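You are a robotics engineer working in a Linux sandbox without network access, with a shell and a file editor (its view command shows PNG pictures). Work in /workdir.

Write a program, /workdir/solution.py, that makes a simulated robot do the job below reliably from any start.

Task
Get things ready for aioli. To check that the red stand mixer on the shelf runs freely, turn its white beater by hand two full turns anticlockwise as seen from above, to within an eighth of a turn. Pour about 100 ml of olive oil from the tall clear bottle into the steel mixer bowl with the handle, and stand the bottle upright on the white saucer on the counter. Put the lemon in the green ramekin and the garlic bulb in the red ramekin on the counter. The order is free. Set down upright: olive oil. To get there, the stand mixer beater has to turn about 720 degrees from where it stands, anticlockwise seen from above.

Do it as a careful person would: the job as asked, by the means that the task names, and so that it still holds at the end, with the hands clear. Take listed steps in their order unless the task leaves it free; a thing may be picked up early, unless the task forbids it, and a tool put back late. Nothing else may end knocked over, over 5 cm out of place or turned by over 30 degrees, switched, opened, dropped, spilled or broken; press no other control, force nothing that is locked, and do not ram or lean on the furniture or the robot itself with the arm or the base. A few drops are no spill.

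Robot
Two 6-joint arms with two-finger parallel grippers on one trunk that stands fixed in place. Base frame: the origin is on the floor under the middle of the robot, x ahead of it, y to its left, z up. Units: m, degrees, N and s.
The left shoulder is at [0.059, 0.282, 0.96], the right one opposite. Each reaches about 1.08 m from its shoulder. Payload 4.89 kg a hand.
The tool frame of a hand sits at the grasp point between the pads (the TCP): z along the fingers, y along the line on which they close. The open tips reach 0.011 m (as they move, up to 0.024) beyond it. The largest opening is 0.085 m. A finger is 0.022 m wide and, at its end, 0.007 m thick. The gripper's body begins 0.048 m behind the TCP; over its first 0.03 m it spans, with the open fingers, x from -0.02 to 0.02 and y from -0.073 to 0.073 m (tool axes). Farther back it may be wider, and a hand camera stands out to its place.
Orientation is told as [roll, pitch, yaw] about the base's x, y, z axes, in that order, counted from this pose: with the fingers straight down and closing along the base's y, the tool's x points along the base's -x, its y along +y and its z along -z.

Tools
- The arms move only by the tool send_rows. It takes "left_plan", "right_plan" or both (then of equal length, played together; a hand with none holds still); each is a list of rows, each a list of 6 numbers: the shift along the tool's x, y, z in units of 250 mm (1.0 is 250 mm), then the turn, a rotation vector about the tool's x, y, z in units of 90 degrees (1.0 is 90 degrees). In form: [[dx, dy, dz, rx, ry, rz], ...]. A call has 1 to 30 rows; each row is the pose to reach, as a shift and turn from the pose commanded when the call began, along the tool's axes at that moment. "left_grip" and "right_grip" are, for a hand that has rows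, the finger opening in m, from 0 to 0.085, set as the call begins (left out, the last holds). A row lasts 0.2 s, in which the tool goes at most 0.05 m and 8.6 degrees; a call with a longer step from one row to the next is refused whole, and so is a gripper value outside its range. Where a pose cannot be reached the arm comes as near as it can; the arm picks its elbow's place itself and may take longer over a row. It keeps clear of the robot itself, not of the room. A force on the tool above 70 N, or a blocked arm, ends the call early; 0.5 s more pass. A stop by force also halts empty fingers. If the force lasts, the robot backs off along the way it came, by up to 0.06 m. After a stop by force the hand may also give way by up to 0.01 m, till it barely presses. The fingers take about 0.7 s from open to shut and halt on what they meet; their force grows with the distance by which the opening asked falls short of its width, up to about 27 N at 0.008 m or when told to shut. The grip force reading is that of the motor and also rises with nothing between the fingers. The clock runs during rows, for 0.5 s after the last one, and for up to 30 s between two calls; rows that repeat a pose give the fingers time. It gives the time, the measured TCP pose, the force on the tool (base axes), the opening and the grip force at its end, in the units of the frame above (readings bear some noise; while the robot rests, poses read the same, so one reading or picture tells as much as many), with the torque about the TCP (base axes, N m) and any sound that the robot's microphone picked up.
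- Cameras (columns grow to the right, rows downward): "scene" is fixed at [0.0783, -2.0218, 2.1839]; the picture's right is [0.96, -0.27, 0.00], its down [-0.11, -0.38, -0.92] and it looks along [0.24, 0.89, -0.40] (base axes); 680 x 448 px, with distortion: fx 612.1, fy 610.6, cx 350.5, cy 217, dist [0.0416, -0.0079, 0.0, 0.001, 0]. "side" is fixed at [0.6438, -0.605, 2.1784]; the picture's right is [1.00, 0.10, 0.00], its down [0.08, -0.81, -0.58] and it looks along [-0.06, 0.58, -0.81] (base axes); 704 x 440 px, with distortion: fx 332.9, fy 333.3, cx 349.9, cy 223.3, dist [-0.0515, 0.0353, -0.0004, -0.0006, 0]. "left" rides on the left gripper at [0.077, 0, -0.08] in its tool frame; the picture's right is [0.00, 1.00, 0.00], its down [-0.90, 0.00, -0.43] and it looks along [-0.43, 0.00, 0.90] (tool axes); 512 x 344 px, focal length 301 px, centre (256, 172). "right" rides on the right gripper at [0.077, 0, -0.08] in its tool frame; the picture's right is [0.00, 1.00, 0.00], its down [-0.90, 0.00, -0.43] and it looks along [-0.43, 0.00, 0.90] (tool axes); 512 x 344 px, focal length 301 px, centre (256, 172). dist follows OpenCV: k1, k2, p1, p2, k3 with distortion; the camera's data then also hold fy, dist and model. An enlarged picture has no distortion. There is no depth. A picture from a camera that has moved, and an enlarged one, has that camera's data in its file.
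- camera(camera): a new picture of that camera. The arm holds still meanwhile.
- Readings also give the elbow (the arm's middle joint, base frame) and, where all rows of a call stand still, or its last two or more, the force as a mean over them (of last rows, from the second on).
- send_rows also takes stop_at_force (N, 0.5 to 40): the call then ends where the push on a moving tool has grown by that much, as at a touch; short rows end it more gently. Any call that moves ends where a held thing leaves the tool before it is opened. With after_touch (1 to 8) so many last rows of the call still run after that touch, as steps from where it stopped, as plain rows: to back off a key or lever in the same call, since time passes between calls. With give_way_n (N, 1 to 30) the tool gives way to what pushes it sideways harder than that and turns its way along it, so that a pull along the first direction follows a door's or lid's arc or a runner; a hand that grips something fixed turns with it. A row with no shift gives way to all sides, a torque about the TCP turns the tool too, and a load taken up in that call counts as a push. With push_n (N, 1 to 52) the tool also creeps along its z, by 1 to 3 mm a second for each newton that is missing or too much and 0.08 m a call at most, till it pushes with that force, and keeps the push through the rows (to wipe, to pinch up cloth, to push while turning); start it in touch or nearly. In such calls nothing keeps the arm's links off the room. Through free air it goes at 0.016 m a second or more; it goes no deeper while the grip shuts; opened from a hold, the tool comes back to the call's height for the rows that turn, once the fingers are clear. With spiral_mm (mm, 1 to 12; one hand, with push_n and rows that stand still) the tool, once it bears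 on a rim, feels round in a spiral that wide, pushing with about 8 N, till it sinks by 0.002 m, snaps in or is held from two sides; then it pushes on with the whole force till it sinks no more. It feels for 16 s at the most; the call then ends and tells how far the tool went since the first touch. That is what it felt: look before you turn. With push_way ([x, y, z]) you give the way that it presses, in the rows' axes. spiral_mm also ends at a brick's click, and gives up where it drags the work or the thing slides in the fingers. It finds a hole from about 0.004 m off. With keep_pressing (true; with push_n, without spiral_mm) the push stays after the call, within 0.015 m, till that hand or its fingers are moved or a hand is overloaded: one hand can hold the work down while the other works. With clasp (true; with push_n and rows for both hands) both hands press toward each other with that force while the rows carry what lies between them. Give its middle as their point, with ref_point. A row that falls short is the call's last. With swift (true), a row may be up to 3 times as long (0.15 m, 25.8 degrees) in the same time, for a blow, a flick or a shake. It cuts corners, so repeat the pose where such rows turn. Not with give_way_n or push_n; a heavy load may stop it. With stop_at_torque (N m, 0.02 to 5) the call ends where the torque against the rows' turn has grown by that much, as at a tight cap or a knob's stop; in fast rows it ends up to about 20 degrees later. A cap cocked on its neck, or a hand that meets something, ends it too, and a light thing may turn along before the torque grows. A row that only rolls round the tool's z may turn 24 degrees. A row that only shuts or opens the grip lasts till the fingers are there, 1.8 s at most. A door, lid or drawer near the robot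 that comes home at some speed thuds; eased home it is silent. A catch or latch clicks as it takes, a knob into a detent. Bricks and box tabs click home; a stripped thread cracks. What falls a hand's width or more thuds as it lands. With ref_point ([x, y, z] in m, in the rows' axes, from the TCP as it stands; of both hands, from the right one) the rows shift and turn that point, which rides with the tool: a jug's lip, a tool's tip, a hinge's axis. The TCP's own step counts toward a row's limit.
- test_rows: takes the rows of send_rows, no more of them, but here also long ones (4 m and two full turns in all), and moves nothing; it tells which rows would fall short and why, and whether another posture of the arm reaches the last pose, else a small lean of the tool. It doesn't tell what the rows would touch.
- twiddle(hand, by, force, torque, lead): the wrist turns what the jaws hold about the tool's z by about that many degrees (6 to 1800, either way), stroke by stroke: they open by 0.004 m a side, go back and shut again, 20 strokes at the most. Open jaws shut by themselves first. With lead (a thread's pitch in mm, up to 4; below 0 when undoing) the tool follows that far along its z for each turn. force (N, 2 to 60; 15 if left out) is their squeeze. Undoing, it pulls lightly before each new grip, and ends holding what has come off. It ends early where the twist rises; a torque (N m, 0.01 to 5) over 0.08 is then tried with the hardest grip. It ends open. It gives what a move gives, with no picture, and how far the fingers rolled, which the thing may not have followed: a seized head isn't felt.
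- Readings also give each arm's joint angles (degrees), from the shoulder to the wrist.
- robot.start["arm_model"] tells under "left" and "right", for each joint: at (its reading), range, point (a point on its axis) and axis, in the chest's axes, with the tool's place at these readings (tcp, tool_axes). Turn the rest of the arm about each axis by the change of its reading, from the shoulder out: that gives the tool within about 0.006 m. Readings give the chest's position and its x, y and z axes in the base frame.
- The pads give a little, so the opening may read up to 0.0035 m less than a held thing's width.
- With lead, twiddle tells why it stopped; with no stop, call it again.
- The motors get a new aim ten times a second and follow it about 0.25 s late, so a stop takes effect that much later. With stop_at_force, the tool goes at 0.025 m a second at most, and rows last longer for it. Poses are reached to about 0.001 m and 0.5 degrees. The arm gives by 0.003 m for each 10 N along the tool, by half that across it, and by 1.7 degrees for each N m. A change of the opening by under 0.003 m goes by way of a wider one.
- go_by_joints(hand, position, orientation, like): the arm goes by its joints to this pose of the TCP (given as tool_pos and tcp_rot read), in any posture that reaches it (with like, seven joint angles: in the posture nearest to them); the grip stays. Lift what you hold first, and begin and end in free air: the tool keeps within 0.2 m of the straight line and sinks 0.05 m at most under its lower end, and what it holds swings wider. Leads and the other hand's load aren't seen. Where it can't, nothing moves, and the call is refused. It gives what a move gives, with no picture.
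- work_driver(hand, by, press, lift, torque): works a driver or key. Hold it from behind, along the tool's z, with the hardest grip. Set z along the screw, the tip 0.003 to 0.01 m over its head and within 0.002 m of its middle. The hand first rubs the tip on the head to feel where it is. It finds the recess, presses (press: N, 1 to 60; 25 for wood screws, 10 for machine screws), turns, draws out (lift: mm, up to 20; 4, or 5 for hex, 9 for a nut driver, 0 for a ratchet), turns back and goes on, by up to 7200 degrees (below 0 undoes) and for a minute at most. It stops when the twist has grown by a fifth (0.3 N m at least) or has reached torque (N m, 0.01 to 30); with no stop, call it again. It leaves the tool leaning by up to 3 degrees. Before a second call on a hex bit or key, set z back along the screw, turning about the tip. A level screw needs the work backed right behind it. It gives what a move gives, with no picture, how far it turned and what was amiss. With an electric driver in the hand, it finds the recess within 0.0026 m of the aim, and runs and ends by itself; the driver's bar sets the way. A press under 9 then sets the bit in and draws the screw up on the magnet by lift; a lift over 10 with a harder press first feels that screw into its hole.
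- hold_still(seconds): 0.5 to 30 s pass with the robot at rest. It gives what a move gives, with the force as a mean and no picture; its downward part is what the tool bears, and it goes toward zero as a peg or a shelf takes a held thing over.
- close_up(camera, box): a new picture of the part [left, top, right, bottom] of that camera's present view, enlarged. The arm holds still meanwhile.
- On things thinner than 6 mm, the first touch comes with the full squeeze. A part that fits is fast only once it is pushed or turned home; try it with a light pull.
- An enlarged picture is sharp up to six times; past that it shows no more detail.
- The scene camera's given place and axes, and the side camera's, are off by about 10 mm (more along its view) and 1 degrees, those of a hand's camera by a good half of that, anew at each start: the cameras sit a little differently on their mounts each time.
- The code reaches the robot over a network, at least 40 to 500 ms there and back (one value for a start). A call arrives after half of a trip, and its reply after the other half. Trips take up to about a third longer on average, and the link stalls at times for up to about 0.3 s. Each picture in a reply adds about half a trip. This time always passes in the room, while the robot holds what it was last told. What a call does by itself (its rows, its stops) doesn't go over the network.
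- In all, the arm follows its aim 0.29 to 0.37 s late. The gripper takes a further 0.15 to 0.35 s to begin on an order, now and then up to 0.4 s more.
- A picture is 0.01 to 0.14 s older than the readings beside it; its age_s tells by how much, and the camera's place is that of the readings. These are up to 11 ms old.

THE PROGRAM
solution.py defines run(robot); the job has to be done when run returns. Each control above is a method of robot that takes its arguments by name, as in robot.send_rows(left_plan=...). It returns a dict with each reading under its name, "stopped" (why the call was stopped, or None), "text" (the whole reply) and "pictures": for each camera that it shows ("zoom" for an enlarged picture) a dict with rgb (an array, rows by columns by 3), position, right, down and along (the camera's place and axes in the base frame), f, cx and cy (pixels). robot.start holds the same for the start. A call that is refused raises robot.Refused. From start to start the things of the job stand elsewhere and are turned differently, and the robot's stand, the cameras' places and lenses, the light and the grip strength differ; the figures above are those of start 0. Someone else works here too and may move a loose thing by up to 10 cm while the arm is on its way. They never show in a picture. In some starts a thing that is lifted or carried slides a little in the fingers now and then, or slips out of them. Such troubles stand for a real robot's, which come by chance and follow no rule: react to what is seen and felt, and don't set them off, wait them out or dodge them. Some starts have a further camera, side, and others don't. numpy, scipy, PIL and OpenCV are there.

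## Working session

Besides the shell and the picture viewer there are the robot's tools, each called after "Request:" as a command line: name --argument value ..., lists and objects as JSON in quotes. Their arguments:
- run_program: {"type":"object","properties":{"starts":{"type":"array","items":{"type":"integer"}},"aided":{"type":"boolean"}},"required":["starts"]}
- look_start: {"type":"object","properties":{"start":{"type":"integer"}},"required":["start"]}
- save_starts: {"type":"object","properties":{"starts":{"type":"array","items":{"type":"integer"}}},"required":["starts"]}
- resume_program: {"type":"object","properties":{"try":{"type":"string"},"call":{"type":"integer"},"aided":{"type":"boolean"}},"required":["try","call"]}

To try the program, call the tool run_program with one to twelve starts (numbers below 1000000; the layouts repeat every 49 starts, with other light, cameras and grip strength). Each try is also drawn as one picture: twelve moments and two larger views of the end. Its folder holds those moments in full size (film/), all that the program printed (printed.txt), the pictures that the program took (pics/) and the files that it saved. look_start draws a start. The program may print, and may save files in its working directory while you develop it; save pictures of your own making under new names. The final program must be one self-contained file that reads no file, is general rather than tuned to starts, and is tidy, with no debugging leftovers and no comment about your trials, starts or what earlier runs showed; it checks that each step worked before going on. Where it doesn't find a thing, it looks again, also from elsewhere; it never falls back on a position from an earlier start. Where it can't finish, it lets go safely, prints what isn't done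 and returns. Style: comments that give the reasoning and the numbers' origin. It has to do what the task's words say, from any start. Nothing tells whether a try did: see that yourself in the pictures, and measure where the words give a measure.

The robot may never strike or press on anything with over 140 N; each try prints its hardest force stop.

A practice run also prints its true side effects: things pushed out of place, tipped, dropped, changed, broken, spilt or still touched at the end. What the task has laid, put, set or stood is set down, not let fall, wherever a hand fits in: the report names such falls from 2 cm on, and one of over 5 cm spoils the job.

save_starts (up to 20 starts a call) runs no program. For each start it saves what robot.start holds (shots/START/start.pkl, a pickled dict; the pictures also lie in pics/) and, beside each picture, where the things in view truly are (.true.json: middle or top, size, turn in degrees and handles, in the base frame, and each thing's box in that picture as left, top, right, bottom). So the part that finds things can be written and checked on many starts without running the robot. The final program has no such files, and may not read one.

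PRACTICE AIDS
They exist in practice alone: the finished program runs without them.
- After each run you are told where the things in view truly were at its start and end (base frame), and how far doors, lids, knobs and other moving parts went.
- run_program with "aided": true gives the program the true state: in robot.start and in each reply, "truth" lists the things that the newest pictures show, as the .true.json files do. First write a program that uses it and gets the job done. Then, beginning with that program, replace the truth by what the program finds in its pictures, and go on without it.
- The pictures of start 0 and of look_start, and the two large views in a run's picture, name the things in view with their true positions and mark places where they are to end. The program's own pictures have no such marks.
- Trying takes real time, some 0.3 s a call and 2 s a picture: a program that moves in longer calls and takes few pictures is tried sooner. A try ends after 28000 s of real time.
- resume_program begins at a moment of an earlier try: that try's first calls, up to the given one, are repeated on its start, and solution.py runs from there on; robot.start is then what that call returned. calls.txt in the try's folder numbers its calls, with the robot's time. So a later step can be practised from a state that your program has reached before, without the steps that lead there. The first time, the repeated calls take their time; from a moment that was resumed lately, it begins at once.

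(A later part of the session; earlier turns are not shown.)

```bash
cd /workdir; sed -n 700,1040p solution.py
```

```text
def find_thing(name, views, places):
    """(likeness, place and heading) of a thing in these pictures. The places to try lie some 10 mm apart."""
    def score(at, slack):
        totals, shares = np.sum([likeness(name, view, at, slack) for view in views], 0)
        return totals / (shares + 0.15)  # a glimpse proves less than a full view

    step = {"lemon": 90, "beater": 10}.get(name, 180)  # between the headings tried; the rest is round
    at = np.vstack([np.column_stack([places, np.full(len(places), h)]) for h in rad(np.arange(0, 180, step))])
    rough = np.concatenate([score(part, 0.005) for part in np.array_split(at, len(at) // 1000 + 1)])
    results = []
    for _ in range(3):
        best = at[np.argmax(rough)]
        near = np.linalg.norm(at[:, :3] - best[:3], axis=1) < 0.03
        rough[near & (abs(wrap(at[:, 3] - best[3], np.pi)) < rad(2 * step))] = -1
        for slack in (0.005, 0.0015):
            best = optimise(lambda tries: score(tries, slack), best, slack * np.array([1, 1, 0, 2 * step]), 6, 60)
        results.append((score(best[None], 0.0015)[0], best))
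    return max(results, key=lambda result: result[0])


def find_pitch(view, p, axes):
    """The angle by which the fingers at this pose dip against the bottle that they hold.

    The hand's own camera sees the bottle below the grip. The nearer the foot swings to it, the
    farther apart the two flanks appear. Each millimetre of a deeper grip looks like a degree less.
    """
    pitch, radius = rad(np.arange(-15, 45))[:, None, None], BELLY[0][1]
    along = -np.cos(pitch) * axes[:, 0] - np.sin(pitch) * axes[:, 2]
    middle = p + SHORT_OF_AXIS * axes[:, 2] + np.linspace(-0.07, -0.02, 21)[:, None] * along
    sight = np.cross(np.cross(along, view.eye - middle), along)
    toward, near = unit(sight), radius / np.linalg.norm(sight, axis=-1, keepdims=True)
    score = 0
    for side in (1, -1):
        aside = side * np.sqrt(1 - near ** 2) * np.cross(along, toward)
        pixels, _ = view.project(middle + radius * (near * toward + aside))
        score += along_edges(view.edges(2), pixels[:, :-1], pixels[:, 1:]).mean(1)
    return pitch.ravel()[np.argmax(score)]


def around(centre, radius):
    """Places 10 mm apart on a level disc."""
    x, y = mesh(*[np.arange(-radius, radius + 0.001, 0.01)] * 2)
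    return centre + np.stack([x, y, 0 * x], -1)[np.hypot(x, y) < radius + 0.005]

# --------------------------------------------------------------------------------- moving
FREE_GAP = 0.03  # kept from everything on the way through free air
# An idle arm leans back, its hand short of the counter and its camera on it.
RESTING = rad([0, -48, 115, 107, 90, 0])


class Driver:
    """Moves the arms and keeps the world's record of them up to date."""

    def __init__(self, robot, world):
        self.robot, self.world = robot, world
        self.rng = np.random.default_rng(0)
        self.readings = {}
        self.note(robot.start)
        # Rows count from the pose last commanded, not from the measured one.
        self.commanded = {hand: self.pose(hand) for hand in HANDS}
        self.rest = {}
        world.opening = {hand: min(self.width(hand), OPEN) for hand in HANDS}

    def note(self, reply):
        self.readings.update(reply)
        for hand in HANDS:
            self.world.joints[hand] = rad(np.delete(self.readings[hand + "_joint angles"], 2))
        return reply

    def pose(self, hand):
        rotation = Rotation.from_euler("xyz", self.readings[hand + "_tcp_rot"], degrees=True)
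        return np.array(self.readings[hand + "_tool_pos"]), rotation.as_matrix() @ FINGERS_DOWN

    def width(self, hand):
        return self.readings[hand + "_gripper_width"]

    def squeeze(self, hand):
        """The fingers' force on what is between them. Shut on nothing, the motor reads high too."""
        return self.readings[hand + "_finger_force"] * (self.width(hand) > 0.008)

    def send(self, hand, positions, axes, **options):
        """Play tool poses as rows. Returns why they were stopped, or None."""
        for i in range(0, len(positions), 30):
            p0, axes0 = self.commanded[hand]
            p, a = positions[i:i + 30], axes[i:i + 30]
            rows = np.hstack([(p - p0) @ axes0 / 0.25,
                              Rotation.from_matrix(axes0.T @ a).as_rotvec() / (np.pi / 2)])
            try:
                reply = self.note(self.robot.send_rows(**{hand + "_plan": rows.tolist()}, **options))
            except self.robot.Refused as refusal:
                raise Stuck(f"a move was refused: {refusal}") from refusal
            self.commanded[hand] = p[-1], a[-1]
            reached, reached_axes = self.pose(hand)
            # The bottle's weight bends the arm by 2 mm and half a degree; more is a changed command.
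            if (reply["stopped"] or np.linalg.norm(reached - p[-1]) > 0.005
                    or Rotation.from_matrix(a[-1].T @ reached_axes).magnitude() > rad(2)):
                self.commanded[hand] = reached, reached_axes
            if reply["stopped"]:
                return reply["stopped"]
        return None

    def follow(self, hand, positions, axes, pace=1.0, **options):
        """Go along closely spaced poses, at a share of the top pace, easing in and out."""
        p0, axes0 = self.commanded[hand]
        t = np.linspace(0, 1, 400)[:, None]  # straight to the first of them
        swing = Rotation.from_matrix(axes0.T @ axes[0]).as_rotvec()
        positions = np.vstack([p0 + t * (positions[0] - p0), positions])
        axes = np.vstack([axes0 @ Rotation.from_rotvec(t * swing).as_matrix(), axes])
        angles = Rotation.from_matrix(np.swapaxes(axes[:-1], 1, 2) @ axes[1:]).magnitude()
        # A row may go 0.05 m and 8.6 degrees; the rest is left for the spacing of the poses.
        steps = np.maximum(np.linalg.norm(np.diff(positions, axis=0), axis=1) / 0.04, angles / rad(6.5))
        length = np.concatenate([[0], np.cumsum(steps)]) / pace
        count = int(np.ceil(length[-1])) + 2
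        share = np.cumsum(np.minimum(np.minimum(np.arange(count), np.arange(count)[::-1]) + 0.5, 2))
        rows = np.searchsorted(length, length[-1] * share / share[-1] - 1e-9)
        rows[-1] = len(positions) - 1
        return self.send(hand, positions[rows], axes[rows], **options)

    def line(self, hand, p, axes=None, pace=1.0, **options):
        """Go straight to a pose. Returns why it was stopped, or None."""
        return self.follow(hand, p[None], (self.commanded[hand][1] if axes is None else axes)[None], pace, **options)

    def shift(self, hand, by, pace=1.0, **options):
        return self.line(hand, self.commanded[hand][0] + by, None, pace, **options)

    def grip(self, hand, opening):
        """Set the fingers and wait for them: they take up to 0.75 s to begin and 0.7 s to travel."""
        p, axes = self.commanded[hand]
        self.send(hand, np.array([p] * 6), np.array([axes] * 6), **{hand + "_grip": float(opening)})
        self.world.opening[hand] = float(np.clip(self.width(hand), 0, OPEN))
        return self.width(hand)

    def travel(self, hand, start, goal, joints_of, draw, weight, pace, skip=()):
        """Plan and go a free way between two states, which joints_of turns into joints."""
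        ends = np.array([start, goal])
        at_ends = self.world.gap(hand, joints_of(ends), skip) - 0.004
        for margin in (FREE_GAP, 0.015, 0.006):

            def is_free(states):
                # Where an end lies close to something, the gap may open up gradually.
                away = np.linalg.norm((states[:, None] - ends) * weight, axis=2)
                needed = np.minimum(margin, (at_ends + 0.1 * away).min(1))
                return self.world.gap(hand, joints_of(states), skip) >= np.maximum(needed, -0.05)

            path = find_path(start, goal, is_free, draw, weight, self.rng)
            if path is not None:
                break
        else:
            raise NoWay(f"the {hand} arm finds no free way")
        q = joints_of(densify(path, weight))
        positions, axes, _ = forward(hand, q[~np.isnan(q[:, 0])])
        stopped = self.follow(hand, positions, axes, pace)
        if stopped:
            raise Stuck(stopped)
        if np.linalg.norm(self.pose(hand)[0] - positions[-1]) > 0.015:
            raise Stuck(f"the {hand} arm fell short of its goal")

    def go(self, hand, q, pace=1.0, skip=()):
        """Take a free way to these joints."""
        self.travel(hand, self.world.joints[hand], q, lambda states: states,
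                    lambda: self.rng.uniform(JOINT_LOW, JOINT_HIGH), JOINT_WEIGHT, pace, skip)

    def withdraw(self, hand):
        """If a hand starts down among the things, draw it back level over the counter's edge."""
        if self.width(hand) < OPEN - 0.005 and self.grip(hand, OPEN) < OPEN - 0.005:
            raise Stuck(f"the {hand} hand is caught in something, which any move would drag along")
        p, axes = self.commanded[hand]
        if p[2] < COUNTER_Z + BOTTLE_HEIGHT:
            way = p - np.arange(0, 0.2, 0.01)[:, None] * level(self.world.yaw)
            gap = self.world.gap(hand, inverse(hand, way, np.broadcast_to(axes, (len(way), 3, 3))))
            self.grip(hand, 0.0)
            self.line(hand, way[np.argmax(np.minimum(gap, FREE_GAP))], pace=0.1)
            self.grip(hand, OPEN)

    def choose_rests(self):
        """For each arm, the roomy posture nearest to the usual resting one."""
        for hand in HANDS:
            q = RESTING + self.rng.normal(0, 1, (600, 6)) * np.linspace(0, 0.4, 600)[:, None]
            q = np.clip(q, JOINT_LOW, JOINT_HIGH)
            cost = np.linalg.norm((q - RESTING) * JOINT_WEIGHT, axis=1) - 10 * np.minimum(self.world.gap(hand, q), 0.05)
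            self.rest[hand] = q[np.argmin(cost)]

    def park(self, hand):
        if np.abs(self.world.joints[hand] - self.rest[hand]).max() > rad(3):
            self.go(hand, self.rest[hand])

    def gap_alone(self, hand, q, *args, **options):
        """The gap for these joints once the other arm is at rest."""
        idle = other(hand)
        kept, self.world.joints[idle] = self.world.joints[idle], self.rest[idle]
        gaps = self.world.gap(hand, q, *args, **options)
        self.world.joints[idle] = kept
        return gaps

    def viewpoint(self, hand, target, size, distance, elevation, skip=(), unlike=()):
        """(cost, joints) of the best place to look at a ball of this size around a target from.

        distance and elevation are ranges for the camera; unlike are earlier places of a camera,
        from whose lines of sight this one should differ.
        """
        count = 8000
        rise = rad(self.rng.uniform(*elevation, count))[:, None]
        back = np.cos(rise) * level(self.rng.uniform(-np.pi, np.pi, count)) + np.sin(rise) * UP
        eye = target + self.rng.uniform(*distance, count)[:, None] * back
        y = unit(np.cross(back, self.rng.normal(size=(count, 3))))
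        # The angle from the fingers' direction to the middle of what they, or a fruit, leave free of the picture.
        aim = rad(17 if self.world.load[hand] is None else 8)
        axes = tool_axes(y, -np.cos(aim) * back - np.sin(aim) * np.cross(y, back))
        q = inverse(hand, eye - axes @ CAMERA_IN_TOOL, axes)
        keep = np.flatnonzero(~np.isnan(q[:, 0]))[:1500]
        if not len(keep):
            return np.inf, None
        q, eye, back = q[keep], eye[keep], back[keep]
        alone = self.world.load[other(hand)] is None  # else the other arm stays where it is
        gap = (self.gap_alone if alone else self.world.gap)(hand, q)
        t = np.linspace(0.15, 0.85, 12)
        sight = eye[:, None] + t[:, None] * (target - eye)[:, None]
        clear = self.world.distance(sight, tuple(skip) + ("unknown",))
        if not alone:
            clear = np.minimum(clear, self.world.to_robot(sight, hand))
        hidden = np.clip(1 - (clear / (size * t)).min(1), 0, 2)
        cost = (0.5 * np.linalg.norm((q - self.world.joints[hand]) * JOINT_WEIGHT, axis=1) + strain(q)
                + hidden + 20 * np.maximum(0.04 - gap, 0) + np.linalg.norm(eye - target, axis=1))
        for earlier in unlike:
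            cost += 2 * np.maximum(rad(35) - np.arccos(np.clip(back @ unit(earlier - target), -1, 1)), 0)
        cost[gap < 0.02] = np.inf
        return cost.min(), q[np.argmin(cost)]


def strain(q):
    """A cost that is 0 in the middle of the joints' ranges and reaches 0.3 at an end."""
    room = np.minimum(q - JOINT_LOW, JOINT_HIGH - q).min(-1)
    return np.nan_to_num(0.3 * np.maximum(1 - room / rad(20), 0), nan=9)


# -------------------------------------------------------------------------------- the job
# For each thing: the height of its middle, the radius of a ball around it, and the likeness from which
# on it counts as found (between that of a clear view and that of the best look-alike in the kitchen).
SIGHTS = {"saucer": (0.89, 0.09, 0.55), "lemon": (0.898, 0.045, 0.5), "green ramekin": (0.91, 0.05, 0.5),
          "red ramekin": (0.91, 0.05, 0.5), "bowl": (0.98, 0.11, 0.55), "garlic": (0.893, 0.035, 0.66),
          "bottle": (1.0, 0.1, 0.62)}
MOVED = 0.12  # someone may move a thing by 0.1 m
UNMOVED = 0.012  # two looks at a thing agree better than this
FRUIT_WAIST = {"lemon": 0.0285, "garlic": 0.021}  # height over the counter at which the pads meet it
# A lemon is crushed by about 30 N, and weighs 1 N. Each 3 mm less of opening (the least change that
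# the fingers make directly) add some 8 N, so steps up to the first force over this stay well between.
FRUIT_SQUEEZE, SQUEEZE_STEP = 7.0, 0.0031
FRUIT_AHEAD = 0.005  # of the TCP: the tips then reach 13 mm past its widest part
HOVER, OVER_CUP = 0.09, 0.06  # how far from a grip, and from letting go, the last picture is taken
IN_CUP = {"lemon": YELLOW, "garlic": [(4.2, 0.0, -0.3), (6, 0.15, 0.02)]}  # white is duller down there
LEMON_SLOPE = rad(55)  # tipped so far, it is 67 mm across, and the ramekin 81 mm inside

BEATER_RADIUS = WING[:, 0].max()
BEATER_PUSH_Z = 1.553  # a fingertip (22 mm tall) at this height meets the top wire all along
STROKE_END = rad(316)
TIP_WIDTH = 0.016  # of the two shut fingers

GRIP_HEIGHT = 0.085  # over the bottle's foot: on its straight part, near its centre of mass
LIFT = 0.07  # before and after carrying: its foot clears the saucer even if it has slid down by 0.04 m
PITCHES, LEAST_PITCH = rad([22, 29]), rad(12)  # of the fingers on it; below the least, the hand meets the counter
OIL_WEIGHT = 0.00091 * 9.81  # N per ml
OIL_WANTED = 100
SAFE_TILT = rad(55)  # the oil begins to run at about 95 degrees
POUR_TILT = rad(110)  # past 104 degrees the bottle's shoulder drains, however little is left
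FLOW, FLOW_DOUBT = 3.8, 0.6  # ml/s through the spout at that tilt, by weight
TIPPING_TIME = 1.5  # s of full flow that tipping in and out again is worth
WEIGHT_NOISE = 0.16  # N, of the mean force over one second
# The spout's height at each tilt: as low as lets the bottle's shoulder clear the bowl's rim.
SPOUT_Z = (rad([55, 75, 95, 115]), [1.21, 1.14, 1.085, 1.055])


def stroke_path(angles):
    """Where the fingertips' middle goes (ahead, aside of the axis) to bring a wing to these angles.

    The angles count anticlockwise from the fingers' direction. Up to 180 degrees the side of the
    finger sweeps the wing's outer wire along; from there on its end pushes the wing away, first
    with its right corner and past 270 degrees with its left one.
    """
    wing = np.stack([np.cos(angles), np.sin(angles)], -1)
    behind = WIRE_RADIUS * np.stack([np.sin(angles), -np.cos(angles)], -1)
    sweep = BEATER_RADIUS * wing + [0.014, WIRE_RADIUS + TIP_WIDTH / 2]
    corner = np.interp(angles, rad([255, 285]), [TIP_WIDTH / 2, -TIP_WIDTH / 2])
    radius = np.interp(angles, rad([255, 285]), [0.038, 0.029])
    push = radius[:, None] * wing + behind + corner[:, None] * [0, 1]
    return np.where((angles <= np.pi)[:, None], sweep, push)


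def bottle_axes(heading, pitch, lean=(0.0, 0.0)):
    """Tool axes that hold the bottle from the side, camera below, the fingers pitched down.

    lean tilts the bottle's top by an angle that is split into ahead and to the left.
    """
    tipped = Rotation.from_rotvec(np.reshape(np.asarray(lean) @ [[0, 1, 0], [-1, 0, 0]], (-1, 3))).as_matrix()
    upright = tool_axes(np.array([0.0, 1.0, 0.0]), np.array([np.cos(pitch), 0, -np.sin(pitch)]))
    return turn(UP, heading) @ tipped.reshape(np.shape(lean)[:-1] + (3, 3)) @ upright


def side_grip(foot, heading):
    """The TCP on a standing bottle."""
    return foot + GRIP_HEIGHT * UP - SHORT_OF_AXIS * level(heading)


def bottle_poses(states, pitch):
    """TCP and tool axes for states of the held bottle: (x, y, z, heading, lean ahead, lean left)."""
    return states[..., :3], bottle_axes(states[..., 3], pitch, states[..., 4:])


def bottle_state(p, axes, pitch):
    """The state of the held bottle for a TCP and tool axes."""
    whole = axes @ bottle_axes(0.0, pitch).T
    heading = np.arctan2(whole[1, 0] - whole[0, 1], whole[0, 0] + whole[1, 1])
    x, y, _ = Rotation.from_matrix(turn(UP, -heading) @ whole).as_rotvec()
    return np.array([*p, heading, y, -x])


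def bottle_balls(pitch):
    """The held bottle as balls in the tool frame."""
    heights = np.array([0.03, 0.065, 0.1, 0.135, 0.17, 0.205, 0.245, 0.275, 0.3])
    radii = [0.04, 0.037, 0.037, 0.032, 0.025, 0.017, 0.019, 0.008, 0.008]
    return np.column_stack([np.outer(heights - GRIP_HEIGHT, UP) @ bottle_axes(0.0, pitch), radii])


def pour_states(bowl, heading, swing, short, tilt):
    """States with the spout over the bowl, short of its middle, tilted swing to the heading's left."""
    heading, swing, short, tilt = np.broadcast_arrays(heading, swing, short, tilt)
    toward = level(heading + swing)
    spout = bowl * [1, 1, 0] - short[..., None] * toward + np.interp(tilt, *SPOUT_Z)[..., None] * UP
    along = np.sin(tilt)[..., None] * toward + np.cos(tilt)[..., None] * UP
    return np.concatenate([spout - (BOTTLE_HEIGHT - GRIP_HEIGHT) * along,
                           heading[..., None], tilt[..., None] * level(swing)[..., :2]], -1)


def merit(gap, q, enough):
    """How good a run of poses (first axis) is: its least gap, up to enough, less its strain."""
    return np.minimum(gap.min(0), enough) - 0.02 * strain(q).max(0)


class Cook:
    """The steps of the job."""
```

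```bash
cd /workdir; sed -n 1040,1360p solution.py
```

```text
    """The steps of the job."""

    def __init__(self, robot):
        self.robot = robot
        self.world = World()
        self.arms = Driver(robot, self.world)
        self.finger_views = {hand: [] for hand in HANDS}
        self.lemon_heading = 0.0
        self.turned = None  # the beater's angle in the room, counted on through the turns
        self.beater_goal = None
        self.held = None  # (hand, name, TCP, tool axes) of the last grip, until it lets go
        self.pitch = 0.0  # of the fingers on the bottle
        self.weighings, self.flow, self.run_time = [], FLOW, 0.0

    # ------------------------------------------------------------------------- looking
    def picture(self, hand, reply=None):
        """A hand camera's view. The first ones with open fingers also tell how the camera is mounted."""
        view = View((reply or self.robot.camera(camera=hand))["pictures"][hand], self.world, hand)
        views = self.finger_views[hand]
        if len(views) < 6 and self.arms.width(hand) > OPEN - 0.001:
            views.append(view)
            if len(views) % 2 == 0:
                self.world.mounts[hand] = find_mount(views)
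                for earlier in views:
                    earlier.mount(self.world.mounts[hand])
        return view

    def look(self, target, size, distance, elevation, hands, skip=(), unlike=()):
        """Bring a hand's camera to a good place and take a picture of the target; None if there is no such place."""
        options = {hand: self.arms.viewpoint(hand, target, size, distance, elevation, skip, unlike) for hand in hands}
        for hand in sorted((h for h in hands if np.isfinite(options[h][0])), key=lambda h: options[h][0]):
            with contextlib.suppress(NoWay):
                if self.world.load[other(hand)] is None:
                    self.arms.park(other(hand))
                self.arms.go(hand, options[hand][1])
                return self.picture(hand)
        return None

    def look_at(self, name, hands, earlier=(), wider=0.0):
        height, size, _ = SIGHTS[name]
        target, unlike = self.world.things[name] * [1, 1, 0] + height * UP, [view.eye for view in earlier]
        # The fingers leave some 17 degrees free around the aim, which sets the least distance.
        nearest = min(max(0.22, 3.6 * (size + wider)), 0.5)
        elevation = (20, 60) if name == "bottle" else (45, 90)
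        return (self.look(target, size, (nearest, nearest + 0.14), elevation, hands, (name,), unlike)
                or self.look(target, size, (nearest, 0.8), (15, 90), hands, (name,), unlike))

    def counter(self, step):
        """A grid of places on the part of the counter that an arm may reach."""
        u, v = np.meshgrid(np.arange(-0.4, 0.25, step), np.arange(-1.05, 0.29, step))
        return self.world.to_base(np.stack([u, v, 0 * u + COUNTER_Z], -1))

    def survey(self, hands, views=(), most=9):
        """Add pictures to these until every part of the counter is in two of them."""
        views, cells = list(views), self.counter(0.04) + 0.03 * UP
        untried = np.ones(cells.shape[:2])
        for _ in range(most):
            count = np.zeros(untried.shape, int)
            for view in views:
                count += view.project(cells)[1] & (np.linalg.norm(cells - view.eye, axis=-1) < 0.8)
            lacking = ndimage.gaussian_filter(np.choose(np.minimum(count, 2), [1.0, 0.3, 0.0]), 2.5, mode="constant")
            best = np.unravel_index(np.argmax(lacking * untried), untried.shape)
            if lacking[best] < 0.17:
                break
            untried[np.linalg.norm(cells - cells[best], axis=-1) < 0.1] = 0
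            view = self.look(cells[best], 0.1, (0.42, 0.6), (50, 90), hands)
            views += [view] if view else []
        return views

    def search(self, name, views, places):
        """(likeness, place and heading) of a thing, among the places that nothing else takes up."""
        places = places.reshape(-1, 3)
        vacant = self.world.distance(places + 0.02 * UP, (name, "counter", "unknown")) > 0.008
        return find_thing(name, views, places[vacant]) if views and vacant.any() else (-1.0, np.append(places[0], 0))

    def record(self, name, at):
        self.world.things[name] = at[:3]
        if name == "lemon":
            self.lemon_heading = at[3]

    def recognise(self, name, views, within=np.inf):
        """Whether these pictures show the thing within so far of its last place; if so, note the new one."""
        last = self.world.things[name]
        near, at = find_thing(name, views, around(last, 0.01))
        # Most likely it has stayed, so a poorer likeness will do there.
        near += 0.12 * (np.linalg.norm(at[:3] - last) < UNMOVED)
        best, at = max((near, at), self.search(name, views, around(last, MOVED)), key=lambda found: found[0])
        found = best > SIGHTS[name][2] and np.linalg.norm(at[:3] - last) < within
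        if found:
            self.record(name, at)
        return found

    def locate(self, name, *hands):
        """Look for a thing where it was, then from farther off and other sides, then all over the counter."""
        views = []
        needed = 2 if name == "bottle" else 1  # one picture leaves the distance of clear glass in doubt
        for attempt in range(needed + 2 if name in self.world.things else 0):
            view = self.look_at(name, hands, views, MOVED * (attempt >= needed))
            views += [view] if view else []
            if view and len(views) >= needed and self.recognise(name, views[-2:]):
                break
        else:
            likeness, at = self.search(name, self.survey(hands), self.counter(0.01))
            self.record(name, at)
            if likeness < SIGHTS[name][2]:
                view = self.look_at(name, hands)
                if not (view and self.recognise(name, [view])):
                    del self.world.things[name]
                    raise Stuck(f"the {name} is nowhere to be seen on the counter")
        self.world.unseen.discard(name)

    def approach(self, name, hand, go):
        """Call go, which plans and goes to a pose close to a thing, until a picture from there shows it in place.

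        Returns the planned TCP and axes, the TCP shifted by what that last picture corrects.
        """
        trusted = False
        for _ in range(6):
            planned, heading = self.world.things[name], self.lemon_heading
            p, axes = go()
            if self.recognise(name, [self.picture(hand)], UNMOVED) or trusted:
                if abs(wrap(self.lemon_heading - heading, np.pi)) < rad(15):
                    return p + self.world.things[name] - planned, axes
            else:
                # Either it has been moved, or the hand or its load hides it from here.
                self.locate(name, hand)
                trusted = np.linalg.norm(self.world.things[name] - planned) < UNMOVED
        raise Stuck(f"the {name} does not stay where it is seen")

    def find_all(self):
        """Find the room, and then the things on the counter."""
        start = self.robot.start
        fixed = [View(picture, self.world) for camera, picture in start["pictures"].items() if camera not in HANDS]
        views = [self.picture(hand, start) for hand in HANDS]
        stand = find_room(fixed + views)
        self.world.stand_at(stand)
        for hand in HANDS:
            self.arms.withdraw(hand)
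        # So far the room may be 5 cm off. The arm that is farther from the furniture takes the next
        # pictures alone, which bring that down to 1 cm; the other stays where it is known to be free.
        self.arms.rest = dict(self.world.joints)
        roomy = max(HANDS, key=lambda hand: self.world.distance(np.array(start[hand + "_elbow"]), ("unknown",)))
        for hands, most, doubt in (((roomy,), 3, 0.01), (HANDS, 8, 0.0)):
            views = self.survey(hands, views, most)
            stand = find_room(fixed + views, stand)
            self.world.stand_at(stand)
            self.world.doubt = doubt
            self.arms.choose_rests()
        for hand in HANDS:
            self.world.casts[hand] = find_cast([view for view in views if view.hand == hand], stand)
        doubtful = []
        for name in SIGHTS:
            likeness, at = self.search(name, views, self.counter(0.01))
            self.record(name, at)
            if likeness < SIGHTS[name][2] or name in self.world.unseen:
                doubtful.append(name)
        for name in doubtful:
            try:
                self.locate(name, *HANDS)
            except Stuck as trouble:
                print(trouble)

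    # ---------------------------------------------------------------------- the beater
    def beater_poses(self, heading, tips, drop=0.0):
        """Poses with level, shut fingers whose tips are at (ahead, aside) of the beater's axis."""
        ahead, aside = level(heading), level(heading + np.pi / 2)
        p = (self.world.origin + (BEATER_PUSH_Z - drop) * UP
             + (tips[:, :1] - finger_reach(0)) * ahead + tips[:, 1:] * aside)
        return p, np.broadcast_to(tool_axes(aside, ahead), (len(p), 3, 3))

    def plan_beater(self):
        """The hand and heading that leave the most room all through a stroke."""
        tips = np.vstack([stroke_path(np.linspace(rad(105), STROKE_END, 12)), [(-0.09, 0.07), (-0.09, -0.04)]])
        best = (0.0, None, None)
        for hand in HANDS:
            for slant in rad(np.arange(-50, 51, 5)):
                heading = self.world.yaw + slant
                q = np.vstack([inverse(hand, *self.beater_poses(heading, tips)),
                               inverse(hand, *self.beater_poses(heading, np.array([[-0.16, 0]]), 0.04))])
                gap = self.arms.gap_alone(hand, q, ("beater",), 0.0)
                score = merit(gap, q, 0.03) + 0.1 * np.minimum(gap, 0.04).mean() - 0.002 * abs(slant)
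                if gap.min() > 0.004 and score > best[0]:
                    best = score, hand, heading
        if best[1] is None:
            raise Stuck("neither arm reaches the beater")
        return best[1:]

    def find_beater(self, hand):
        """Set the room's origin under the beater's axis, from two pictures taken from different sides."""
        views = []
        for _ in range(5):
            view = self.look(self.world.origin + 1.51 * UP, 0.06, (0.26, 0.36), (-10, 15), (hand,), ("beater",),
                             [view.eye for view in views])
            views += [view] if view else []
            if len(views) >= 2:
                likeness, at = find_thing("beater", views[-2:], around(self.world.origin, 0.05))
                if likeness > 0.55:
                    self.world.origin = at[:3]
                    return
        raise Stuck("the beater is not to be seen")

    def read_beater(self, hand):
        """The heading of the beater's frame in the room, up to half turns."""
        for _ in range(3):
            likeness, at = find_thing("beater", [self.picture(hand)], self.world.origin[None])
            if likeness > 0.5:
                return at[3] - self.world.yaw
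        raise Stuck("the beater's angle cannot be read")

    def turn_beater(self):
        """Push the beater round with a fingertip, half a turn a stroke, and read its angle after each."""
        self.find_beater(self.plan_beater()[0])
        hand, heading = self.plan_beater()
        self.arms.park(other(hand))
        self.arms.grip(hand, 0.0)
        (watch,), (axes,) = self.beater_poses(heading, np.array([[-0.16, 0]]), 0.04)
        self.arms.go(hand, inverse(hand, watch, axes))
        for _ in range(14):
            seen = self.read_beater(hand)
            # The frame looks the same every half turn; a stroke ends far nearer than that to its aim.
            self.turned = seen if self.turned is None else self.turned + wrap(seen - self.turned, np.pi)
            if self.beater_goal is None:
                self.beater_goal = self.turned + 4 * np.pi
            missing = self.beater_goal - self.turned
            if abs(missing) < rad(10):
                self.arms.grip(hand, OPEN)
                return f"the beater has turned {720 - np.degrees(missing):.0f} degrees"
            self.stroke(hand, heading, missing)
            self.arms.line(hand, watch, axes)
        raise Stuck("the beater does not follow the finger")

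    def stroke(self, hand, heading, missing):
        """One push on the nearer wing, by at most the missing angle; mirrored if that is below 0."""
        way = np.sign(missing)
        wing = wrap(way * (self.turned + self.world.yaw - heading) - rad(208), np.pi) + rad(208)
        end = min(STROKE_END, wing + abs(missing))
        angles = np.linspace(wing - rad(15), end, 300)
        tips = stroke_path(angles)
        if wing < np.pi:  # come in well to the side of the wire
            tips[:, 1] += 0.012 * np.clip(1 - (angles - angles[0]) / rad(20), 0, 1)
        ends = np.array([(-0.085, tips[0, 1]), (-0.085, tips[-1, 1])])
        (before, after), _ = self.beater_poses(heading, ends * [1, way])
        p, axes = self.beater_poses(heading, tips * [1, way])
        self.arms.line(hand, before, axes[0])
        # The beater takes under 2 N; much more means that the finger is on something else.
        stopped = self.arms.line(hand, p[0], stop_at_force=10) or self.arms.follow(hand, p, axes, stop_at_force=10)
        if stopped:
            at = (self.arms.pose(hand)[0] - self.world.origin) @ level(heading + np.pi / 2)
            after = self.beater_poses(heading, np.array([[-0.085, at]]))[0][0]
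            end = max(wing, angles[np.argmin(np.linalg.norm(p - self.arms.pose(hand)[0], axis=1))])
        self.turned += way * (end - wing)
        self.arms.line(hand, after, pace=0.5)

    # ---------------------------------------------------------------- lemon and garlic
    def plan_pick(self, hand, fruit, slant):
        """(merit, TCP, axes) of the best grip across the fruit, tilted by about the slant."""
        closing = (self.lemon_heading + rad([82, 90, 98, -82, -90, -98]) if fruit == "lemon"
                   else rad(np.arange(0, 360, 15)))
        closing, tilt, lean = mesh(closing, rad(np.arange(-60, 61, 10)), rad([-12, 0, 12]))
        y = level(closing)
        axes = turn(level(closing - np.pi / 2), lean) @ turn(y, tilt) @ tool_axes(y, -UP)
        p = self.world.things[fruit] + FRUIT_WAIST[fruit] * UP - FRUIT_AHEAD * axes[..., 2]
        way = np.concatenate([p - np.linspace(0, HOVER, 5)[:, None, None] * axes[..., 2], [p + HOVER * UP]])
        q = inverse(hand, way, np.broadcast_to(axes, way.shape + (3,)))
        # The tips come near the counter in any grip, so the things around count apart from it.
        gap = self.arms.gap_alone(hand, q, (fruit,), OPEN, None)
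        around = self.arms.gap_alone(hand, q, (fruit, "counter"), OPEN, None)
        score = merit(np.where(gap < 0.002, -1, around), q, 0.03) - 0.008 * np.abs(tilt - slant) - 0.03 * np.abs(lean)
        if fruit == "lemon":
            score -= 0.03 * np.abs(np.cos(closing - self.lemon_heading))
        score -= 0.001 * np.nan_to_num(np.linalg.norm((q[-2] - self.world.joints[hand]) * JOINT_WEIGHT, axis=1))
        best = np.argmax(score)
        return score[best], p[best], axes[best]

    def plan_place(self, hand, fruit, cup, picked):
        """(merit, TCP, axes) that bring the fruit, picked with those axes, lowest into the ramekin."""
        closing, tilt = mesh(rad(np.arange(0, 360, 15)), rad(np.arange(-60, 61, 7.5)))
        y = level(closing)
        axes = turn(y, tilt) @ tool_axes(y, -UP)
        slope = np.arccos(np.clip(axes[:, 2] @ picked[2], -1, 1))  # how far the fruit is tipped
        # Beside the fruit there is no room in the ramekin for the fingers to open: they would jam
        # in it and lift it. So their lowest corner stays just over its rim.
        corner = finger_reach(FRUIT_SIZE[fruit][1]) * np.cos(tilt) + 0.011 * np.abs(np.sin(tilt))
        p = self.world.things[cup] - FRUIT_AHEAD * axes[..., 2]
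        p[:, 2] = RAMEKIN_RIM_Z + 0.001 + corner
        way = p + np.linspace(0, OVER_CUP, 3)[:, None, None] * UP
        q = inverse(hand, way, np.broadcast_to(axes, way.shape + (3,)))
        around = self.arms.gap_alone(hand, q, (fruit, cup, "counter"), OPEN, None)
        rim = self.arms.gap_alone(hand, q[0], (fruit,), OPEN, None)
        score = merit(np.where(rim < 0, -1, around), q, 0.025) - 0.01 * np.abs(tilt)
        # The lemon is longer than the ramekin is wide: it only goes in end first.
        score -= 0.03 * np.maximum(LEMON_SLOPE - slope, 0) if fruit == "lemon" else 0.002 * slope
        # With the camera's side of the hand turned up, the fruit hides the ramekin below it.
        score -= 0.004 * np.maximum(axes[:, 2, 0], 0)
        score -= 0.001 * np.nan_to_num(np.linalg.norm((q[-1] - self.world.joints[hand]) * JOINT_WEIGHT, axis=1))
        best = np.argmax(score)
        return score[best], p[best], axes[best]

    def holds(self, hand, name):
        """Whether the fingers press on something as wide as that thing."""
        return self.arms.squeeze(hand) > 2 and (0.059 if name == "bottle" else 0.04) < self.arms.width(hand) < 0.074

    def take(self, hand, name, p, load):
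        """Go the last centimetres to a thing and grip it: the bottle hard, a fruit gently. Whether it is held."""
        axes, before = self.arms.commanded[hand][1], self.arms.commanded[hand][0]
        if not self.arms.line(hand, p, stop_at_force=2.5 if name == "bottle" else 5):
            for opening in [0.0] if name == "bottle" else np.arange(FRUIT_SIZE[name][1] + 0.001, 0.04, -SQUEEZE_STEP):
                self.arms.grip(hand, opening)
                if self.arms.squeeze(hand) > FRUIT_SQUEEZE:
                    break
        if not self.holds(hand, name):
            self.arms.grip(hand, OPEN)
            self.arms.line(hand, before, pace=0.3)
            return False
        self.held, self.world.load[hand] = (hand, name, p, axes), load
        del self.world.things[name]
        return True

    def release(self, hand, at):
        """Open the fingers, and note where the thing is left."""
        self.arms.grip(hand, OPEN)
```

```bash
cd /workdir; sed -n 1360,1665p solution.py
```

```text
        self.arms.grip(hand, OPEN)
        self.world.things[self.held[1]] = at
        self.held, self.world.load[hand] = None, None

    def check_hold(self):
        if not self.holds(*self.held[:2]):
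            raise Stuck(f"the {self.held[1]} has slipped in the fingers")

    def pick(self, hand, fruit, slant):
        def hover():
            score, p, axes = self.plan_pick(hand, fruit, slant)
            if score < -0.03:
                raise Stuck(f"there is no room to grip the {fruit}")
            self.arms.go(hand, inverse(hand, p - HOVER * axes[:, 2], axes))
            return p, axes

        p, axes = self.approach(fruit, hand, hover)
        self.arms.line(hand, p - 0.06 * axes[:, 2], pace=0.5)
        if not self.take(hand, fruit, p, np.array([(0, 0, FRUIT_AHEAD, FRUIT_SIZE[fruit][0] / 2)])):
            raise Stuck(f"the fingers have missed the {fruit}")
        self.arms.shift(hand, HOVER * UP, pace=0.4)
        self.check_hold()

    def place(self, hand, fruit, cup):
        """Lower the fruit into the ramekin as far as the fingers go, and let go."""
        def hover():
            score, p, axes = self.plan_place(hand, fruit, cup, self.held[3])
            if score < -0.06:
                raise Stuck(f"the {cup} is out of reach")
            self.arms.go(hand, inverse(hand, p + OVER_CUP * UP, axes), pace=0.6)
            self.check_hold()
            return p, axes

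        p, _ = self.approach(cup, hand, hover)
        self.arms.line(hand, p + 0.04 * UP, pace=0.4)
        if self.arms.line(hand, p, stop_at_force=3) and self.arms.pose(hand)[0][2] > p[2] + 0.012:
            self.arms.line(hand, p + OVER_CUP * UP, pace=0.4)
            raise Stuck(f"the {fruit} has met the rim of the {cup}")
        self.release(hand, self.world.things[cup] + (RAMEKIN_FLOOR_Z - COUNTER_Z) * UP)
        self.arms.line(hand, p + OVER_CUP * UP, pace=0.4)

    def lies_in(self, fruit, cup, hand):
        """Whether a picture from above shows the fruit's colour in the middle of the ramekin."""
        views = []
        for _ in range(3):
            view = self.look(self.world.things[cup] + 0.04 * UP, 0.05, (0.2, 0.36), (50, 90), (hand,), (cup, fruit),
                             [view.eye for view in views]) or self.look_at(cup, (hand,), views)
            if view:
                views.append(view)
                self.recognise(cup, [view], 0.03)
                pixels, _ = view.project(around(self.world.things[cup] + 0.045 * UP, 0.02))
                if sample(view.share(IN_CUP[fruit]), pixels).mean() > 0.35:
                    return True
        return False

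    def put_in(self, fruit, cup):
        def worth(option):
            score, _, axes = self.plan_pick(option[0], fruit, option[1])
            return score + self.plan_place(option[0], fruit, cup, axes)[0]

        for name in sorted(self.world.unseen | ({fruit, cup} - set(self.world.things))):
            self.locate(name, *HANDS)
        slants = [-LEMON_SLOPE / 2, LEMON_SLOPE / 2] if fruit == "lemon" else [0.0]
        hand, slant = max(((h, s) for h in HANDS for s in slants), key=worth)
        self.locate(cup, hand)
        self.locate(fruit, hand)
        hand, slant = max(((h, s) for h in HANDS for s in slants), key=worth)
        self.arms.park(other(hand))
        self.pick(hand, fruit, slant)
        self.place(hand, fruit, cup)
        if not self.lies_in(fruit, cup, hand):
            self.world.things[fruit] = self.world.things[cup]
            raise Stuck(f"the {fruit} is not to be seen in the {cup}")
        return f"the {fruit} is in the {cup}"

    # ------------------------------------------------------------------------- the oil
    def plan_side_grip(self, hand, pitch, foot, near=None):
        """(merit, heading) for coming level to the bottle, or leaving it, where its foot is."""
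        heading = rad(np.arange(-180, 180, 5))
        p = foot + GRIP_HEIGHT * UP
        way = np.concatenate([p - np.linspace(0, HOVER, 4)[:, None, None] * level(heading),
                              [p + LIFT * UP + 0 * level(heading)]])
        q = inverse(hand, way, np.broadcast_to(bottle_axes(heading, pitch), way.shape + (3,)))
        gap = self.arms.gap_alone(hand, q, ("bottle",), OPEN, None)
        # The bottle's upper part must clear the arm and the room, held as well as from the hover.
        for i, back in ((0, 0.0), (3, HOVER)):
            neck = bottle_balls(pitch)[3:] + np.append(back * bottle_axes(0.0, pitch)[0], 0)
            gap[i] = self.arms.gap_alone(hand, q[i], ("bottle",), OPEN, neck)
        # With the last two joints near their middles, the way to and from the pouring is free.
        score = merit(gap, q, 0.035) - 0.003 * np.nan_to_num(np.abs(q[0, :, 4] - np.pi / 2) + np.abs(q[0, :, 5]))
        if near is not None:
            score -= 0.003 * np.abs(wrap(heading - near))
        return score.max(), heading[np.argmax(score)]

    def plan_pour(self, hand, pitch, near):
        """(merit, heading, swing, short) for pouring, if possible near a given heading.

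        The hand rolls about its heading (a swing of 90 degrees), so that the pads bear the bottle
        flat on. Any skew from that turns a part of the 0.4 N m of the tilted bottle onto the pads'
        friction, which holds 0.1 to 0.2 N m; beyond that, it swings in the fingers.
        """
        heading, side, skew, short = mesh(rad(np.arange(-180, 180, 5)), [1, -1], rad([-10, -5, 0, 5, 10]),
                                          [0.005, 0.025])
        swing = side * np.pi / 2 + skew
        states = pour_states(self.world.things["bowl"], heading, swing, short, SPOUT_Z[0][:, None])
        q = inverse(hand, *bottle_poses(states, pitch))
        gap = self.arms.gap_alone(hand, q, ("bottle",), 0.069, bottle_balls(pitch))
        score = merit(gap, q, 0.03) - 0.06 * np.abs(skew) - 0.2 * short - 0.005 * np.abs(wrap(heading - near))
        best = np.argmax(score)
        return score[best], heading[best], swing[best], short[best]

    def saucer_floor(self):
        return self.world.things["saucer"] + (SAUCER_FLOOR_Z - COUNTER_Z) * UP

    def carry(self, hand, goal):
        """Take the bottle to a state, never tilted so far that it runs."""
        start = bottle_state(*self.arms.commanded[hand], self.pitch)
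        goal = np.concatenate([goal[:3], [start[3] + wrap(goal[3] - start[3])], goal[4:]])
        # On the way it may lean by up to 35 degrees, which takes the wrist round its straight position.
        low = np.append(np.minimum(start, goal)[:4] - [0.25, 0.25, 0, 1], rad([-25, -25]))
        high = np.append(np.maximum(start, goal)[:4] + [0.25, 0.25, 0.2, 1], rad([25, 25]))
        self.arms.travel(hand, start, goal, lambda states: inverse(hand, *bottle_poses(states, self.pitch)),
                         lambda: self.arms.rng.uniform(low, high), np.array([1, 1, 1, 0.3, 0.3, 0.3]), 0.5)

    def heading(self, hand):
        return bottle_state(*self.arms.commanded[hand], self.pitch)[3]

    def stays(self, name, hand):
        """Whether a thing is still in its place. The bottle fills this hand's picture, so the other looks."""
        planned = self.world.things[name]
        self.check_hold()
        self.locate(name, other(hand))
        self.arms.park(other(hand))
        self.check_hold()
        return np.linalg.norm(self.world.things[name] - planned) < UNMOVED

    def weigh(self, hand, seconds, running=False):
        """Add a weighing of the bottle to the record, and work out the flow from all of them."""
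        weight = -self.arms.note(self.robot.hold_still(seconds=seconds))[hand + "_mean force"][2]
        self.check_hold()
        # The oil that should be poured weighs 0.9 N, the whole bottle some 6 N.
        if weight < (self.weighings[0][1] - 2.5 if self.weighings else 3):
            raise Stuck("the bottle rests on something")
        self.weighings.append((self.run_time + running * seconds / 2, weight, seconds))
        times, weights, lengths = np.array(self.weighings).T
        # Least squares for weight = full weight - flow * time run, with the usual flow as one more row.
        trust = np.append(np.sqrt(lengths) / WEIGHT_NOISE, 1 / FLOW_DOUBT)
        rows = np.vstack([np.column_stack([np.ones_like(times), -OIL_WEIGHT * times]), [0, 1]])
        self.flow = np.linalg.lstsq(rows * trust[:, None], np.append(weights, FLOW) * trust, rcond=None)[0][1]

    def poured(self):
        return self.flow * self.run_time

    def take_bottle(self, hand):
        def hover():
            foot = self.world.things["bottle"]
            score, heading = self.plan_side_grip(hand, self.pitch, foot)
            if score < -0.005:
                raise Stuck("there is no room to grip the bottle")
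            p, axes = side_grip(foot, heading), bottle_axes(heading, self.pitch)
            self.arms.go(hand, inverse(hand, p - HOVER * level(heading), axes))
            return p, axes

        p, _ = self.approach("bottle", hand, hover)
        self.arms.line(hand, p - 0.06 * level(self.heading(hand)), pace=0.4)
        if not self.take(hand, "bottle", p, bottle_balls(self.pitch)):
            raise Stuck("the fingers do not get round the bottle")
        # It is weighed just clear of the counter: half a minute brings the noise down to 3 ml.
        self.arms.shift(hand, 0.025 * UP, pace=0.2)
        self.check_hold()
        self.weigh(hand, 2 if self.weighings else 30)
        self.arms.line(hand, p + LIFT * UP, pace=0.3)
        self.check_hold()

    def over_bowl(self, hand):
        """Bring the bottle over the bowl, just short of running. Returns a function that tips it to a tilt."""
        def tip(end):
            start = np.linalg.norm(bottle_state(*self.arms.commanded[hand], self.pitch)[4:])
            states = pour_states(self.world.things["bowl"], heading, swing, short, np.linspace(start, end, 200))
            return self.arms.follow(hand, *bottle_poses(states, self.pitch), 0.6)

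        for _ in range(4):
            score, heading, swing, short = self.plan_pour(hand, self.pitch, self.heading(hand))
            if score < -0.02:
                raise Stuck("the bowl is out of reach")
            self.carry(hand, pour_states(self.world.things["bowl"], heading, swing, short, SAFE_TILT))
            if self.stays("bowl", hand):
                return tip
        raise Stuck("the bowl does not stay where it is seen")

    def pour(self, hand):
        """Pour by weight: four fifths at first, then what a long weighing finds missing."""
        for aim, settle in ((0.8 * OIL_WANTED, 30), (OIL_WANTED, 15), (OIL_WANTED, 15)):
            if self.poured() > aim - 6:
                continue
            tip = self.over_bowl(hand)
            try:
                if tip(POUR_TILT):
                    raise Stuck("the bottle has met something over the bowl")
                before, began = self.run_time + TIPPING_TIME, self.arms.readings["clock"]
                while True:
                    self.run_time = before + self.arms.readings["clock"] - began
                    left = aim / max(self.flow, 1.0) - self.run_time
                    if left < 0.5:
                        break
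                    self.weigh(hand, min(left, 5), running=True)
            finally:
                tip(SAFE_TILT)
            self.weigh(hand, settle)

    def stand_bottle(self, hand):
        """Lower the bottle onto the saucer until it bears, let go and back out."""
        seen = find_pitch(self.picture(hand), *self.arms.pose(hand))
        # The bottle rights itself from up to 20 degrees as the fingers open, so the hand makes up
        # only for a swing that comes near that, and only as far as the counter lets it.
        if seen < self.pitch - rad(14):
            self.pitch = max(seen, LEAST_PITCH)
            self.world.load[hand] = bottle_balls(self.pitch)
        for _ in range(4):
            foot = self.saucer_floor()
            score, heading = self.plan_side_grip(hand, self.pitch, foot, self.heading(hand))
            if score < -0.005:
                raise Stuck("the saucer is out of reach")
            self.carry(hand, np.array([*(side_grip(foot, heading) + LIFT * UP), heading, 0, 0]))
            if self.stays("saucer", hand):
                break
        else:
            raise Stuck("the saucer does not stay where it is seen")
        if not self.arms.line(hand, side_grip(foot, heading) - 0.03 * UP, stop_at_force=4):
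            raise Stuck("the bottle does not touch the saucer")
        self.release(hand, foot)
        self.arms.shift(hand, -HOVER * level(heading), pace=0.3)

    def oil(self):
        def worst(option):
            score, heading = self.plan_side_grip(*option, self.world.things["bottle"])
            return min(score, self.plan_pour(*option, heading)[0],
                       self.plan_side_grip(*option, self.saucer_floor(), heading)[0]) - 0.02 * option[1]

        for name in ("saucer", "bowl", "bottle"):
            self.locate(name, *HANDS)
        if self.poured() < OIL_WANTED - 10 or not self.on_saucer():
            hand, self.pitch = max(((h, p) for h in HANDS for p in PITCHES), key=worst)
            self.arms.park(other(hand))
            self.take_bottle(hand)
            if self.poured() < OIL_WANTED - 10:
                self.pour(hand)
            self.stand_bottle(hand)
            self.locate("bottle", *HANDS)
        if not self.on_saucer():
            raise Stuck("the bottle does not stand on the saucer")
        if abs(self.poured() - OIL_WANTED) > 20:
            raise Stuck(f"{self.poured():.0f} ml of oil are in the bowl")
        return f"{self.poured():.0f} ml of oil are in the bowl, and the bottle stands on the saucer"

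    def on_saucer(self):
        """Whether the bottle's foot lies within the saucer's flat middle."""
        return np.linalg.norm((self.world.things["bottle"] - self.world.things["saucer"])[:2]) < 0.025

    # -------------------------------------------------------------------- after trouble
    def let_go(self):
        """Set down what a hand still has where it came from, and open both hands."""
        if self.held:
            hand, name, p, axes = self.held
            empty = self.arms.squeeze(hand) < 1
            if not empty:
                if np.linalg.norm((self.arms.pose(hand)[0] - p)[:2]) > 0.01:
                    if name == "bottle":  # higher if it hangs by its neck
                        self.carry(hand, bottle_state(p + LIFT * (2 - self.holds(hand, name)) * UP, axes, self.pitch))
                    else:
                        self.arms.go(hand, inverse(hand, p + HOVER * UP, axes), pace=0.6)
                self.arms.line(hand, p - 0.002 * UP, stop_at_force=3)
            self.release(hand, np.append(self.arms.pose(hand)[0][:2], COUNTER_Z))
            if name == "bottle":  # it may stand between the fingers even if they have lost it
                self.arms.shift(hand, -HOVER * level(self.heading(hand)), stop_at_force=10)
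            elif not empty:
                self.arms.line(hand, p - HOVER * axes[:, 2], pace=0.4)
        for hand in HANDS:
            if self.arms.width(hand) < OPEN - 0.001:
                self.arms.park(hand)
                self.arms.grip(hand, OPEN)


def run(robot):
    cook = Cook(robot)
    steps = {"turn the beater": cook.turn_beater,
             "put the lemon in the green ramekin": lambda: cook.put_in("lemon", "green ramekin"),
             "put the garlic in the red ramekin": lambda: cook.put_in("garlic", "red ramekin"),
             "pour the oil and stand the bottle on the saucer": cook.oil}
    try:
        cook.find_all()
        # A step gets three tries, and a last one after the others.
        for task in [task for task in steps for _ in range(3)] + list(steps):
            if task in steps:
                try:
                    print("Done:", steps[task]())
                    del steps[task]
                except Stuck as trouble:
                    print(f"Trouble while trying to {task}: {trouble}")
                    cook.let_go()
        for hand in HANDS:
            cook.arms.park(hand)
    except Stuck as trouble:
        print("Cannot go on:", trouble)
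    for task in steps:
        print("Not done:", task)
```

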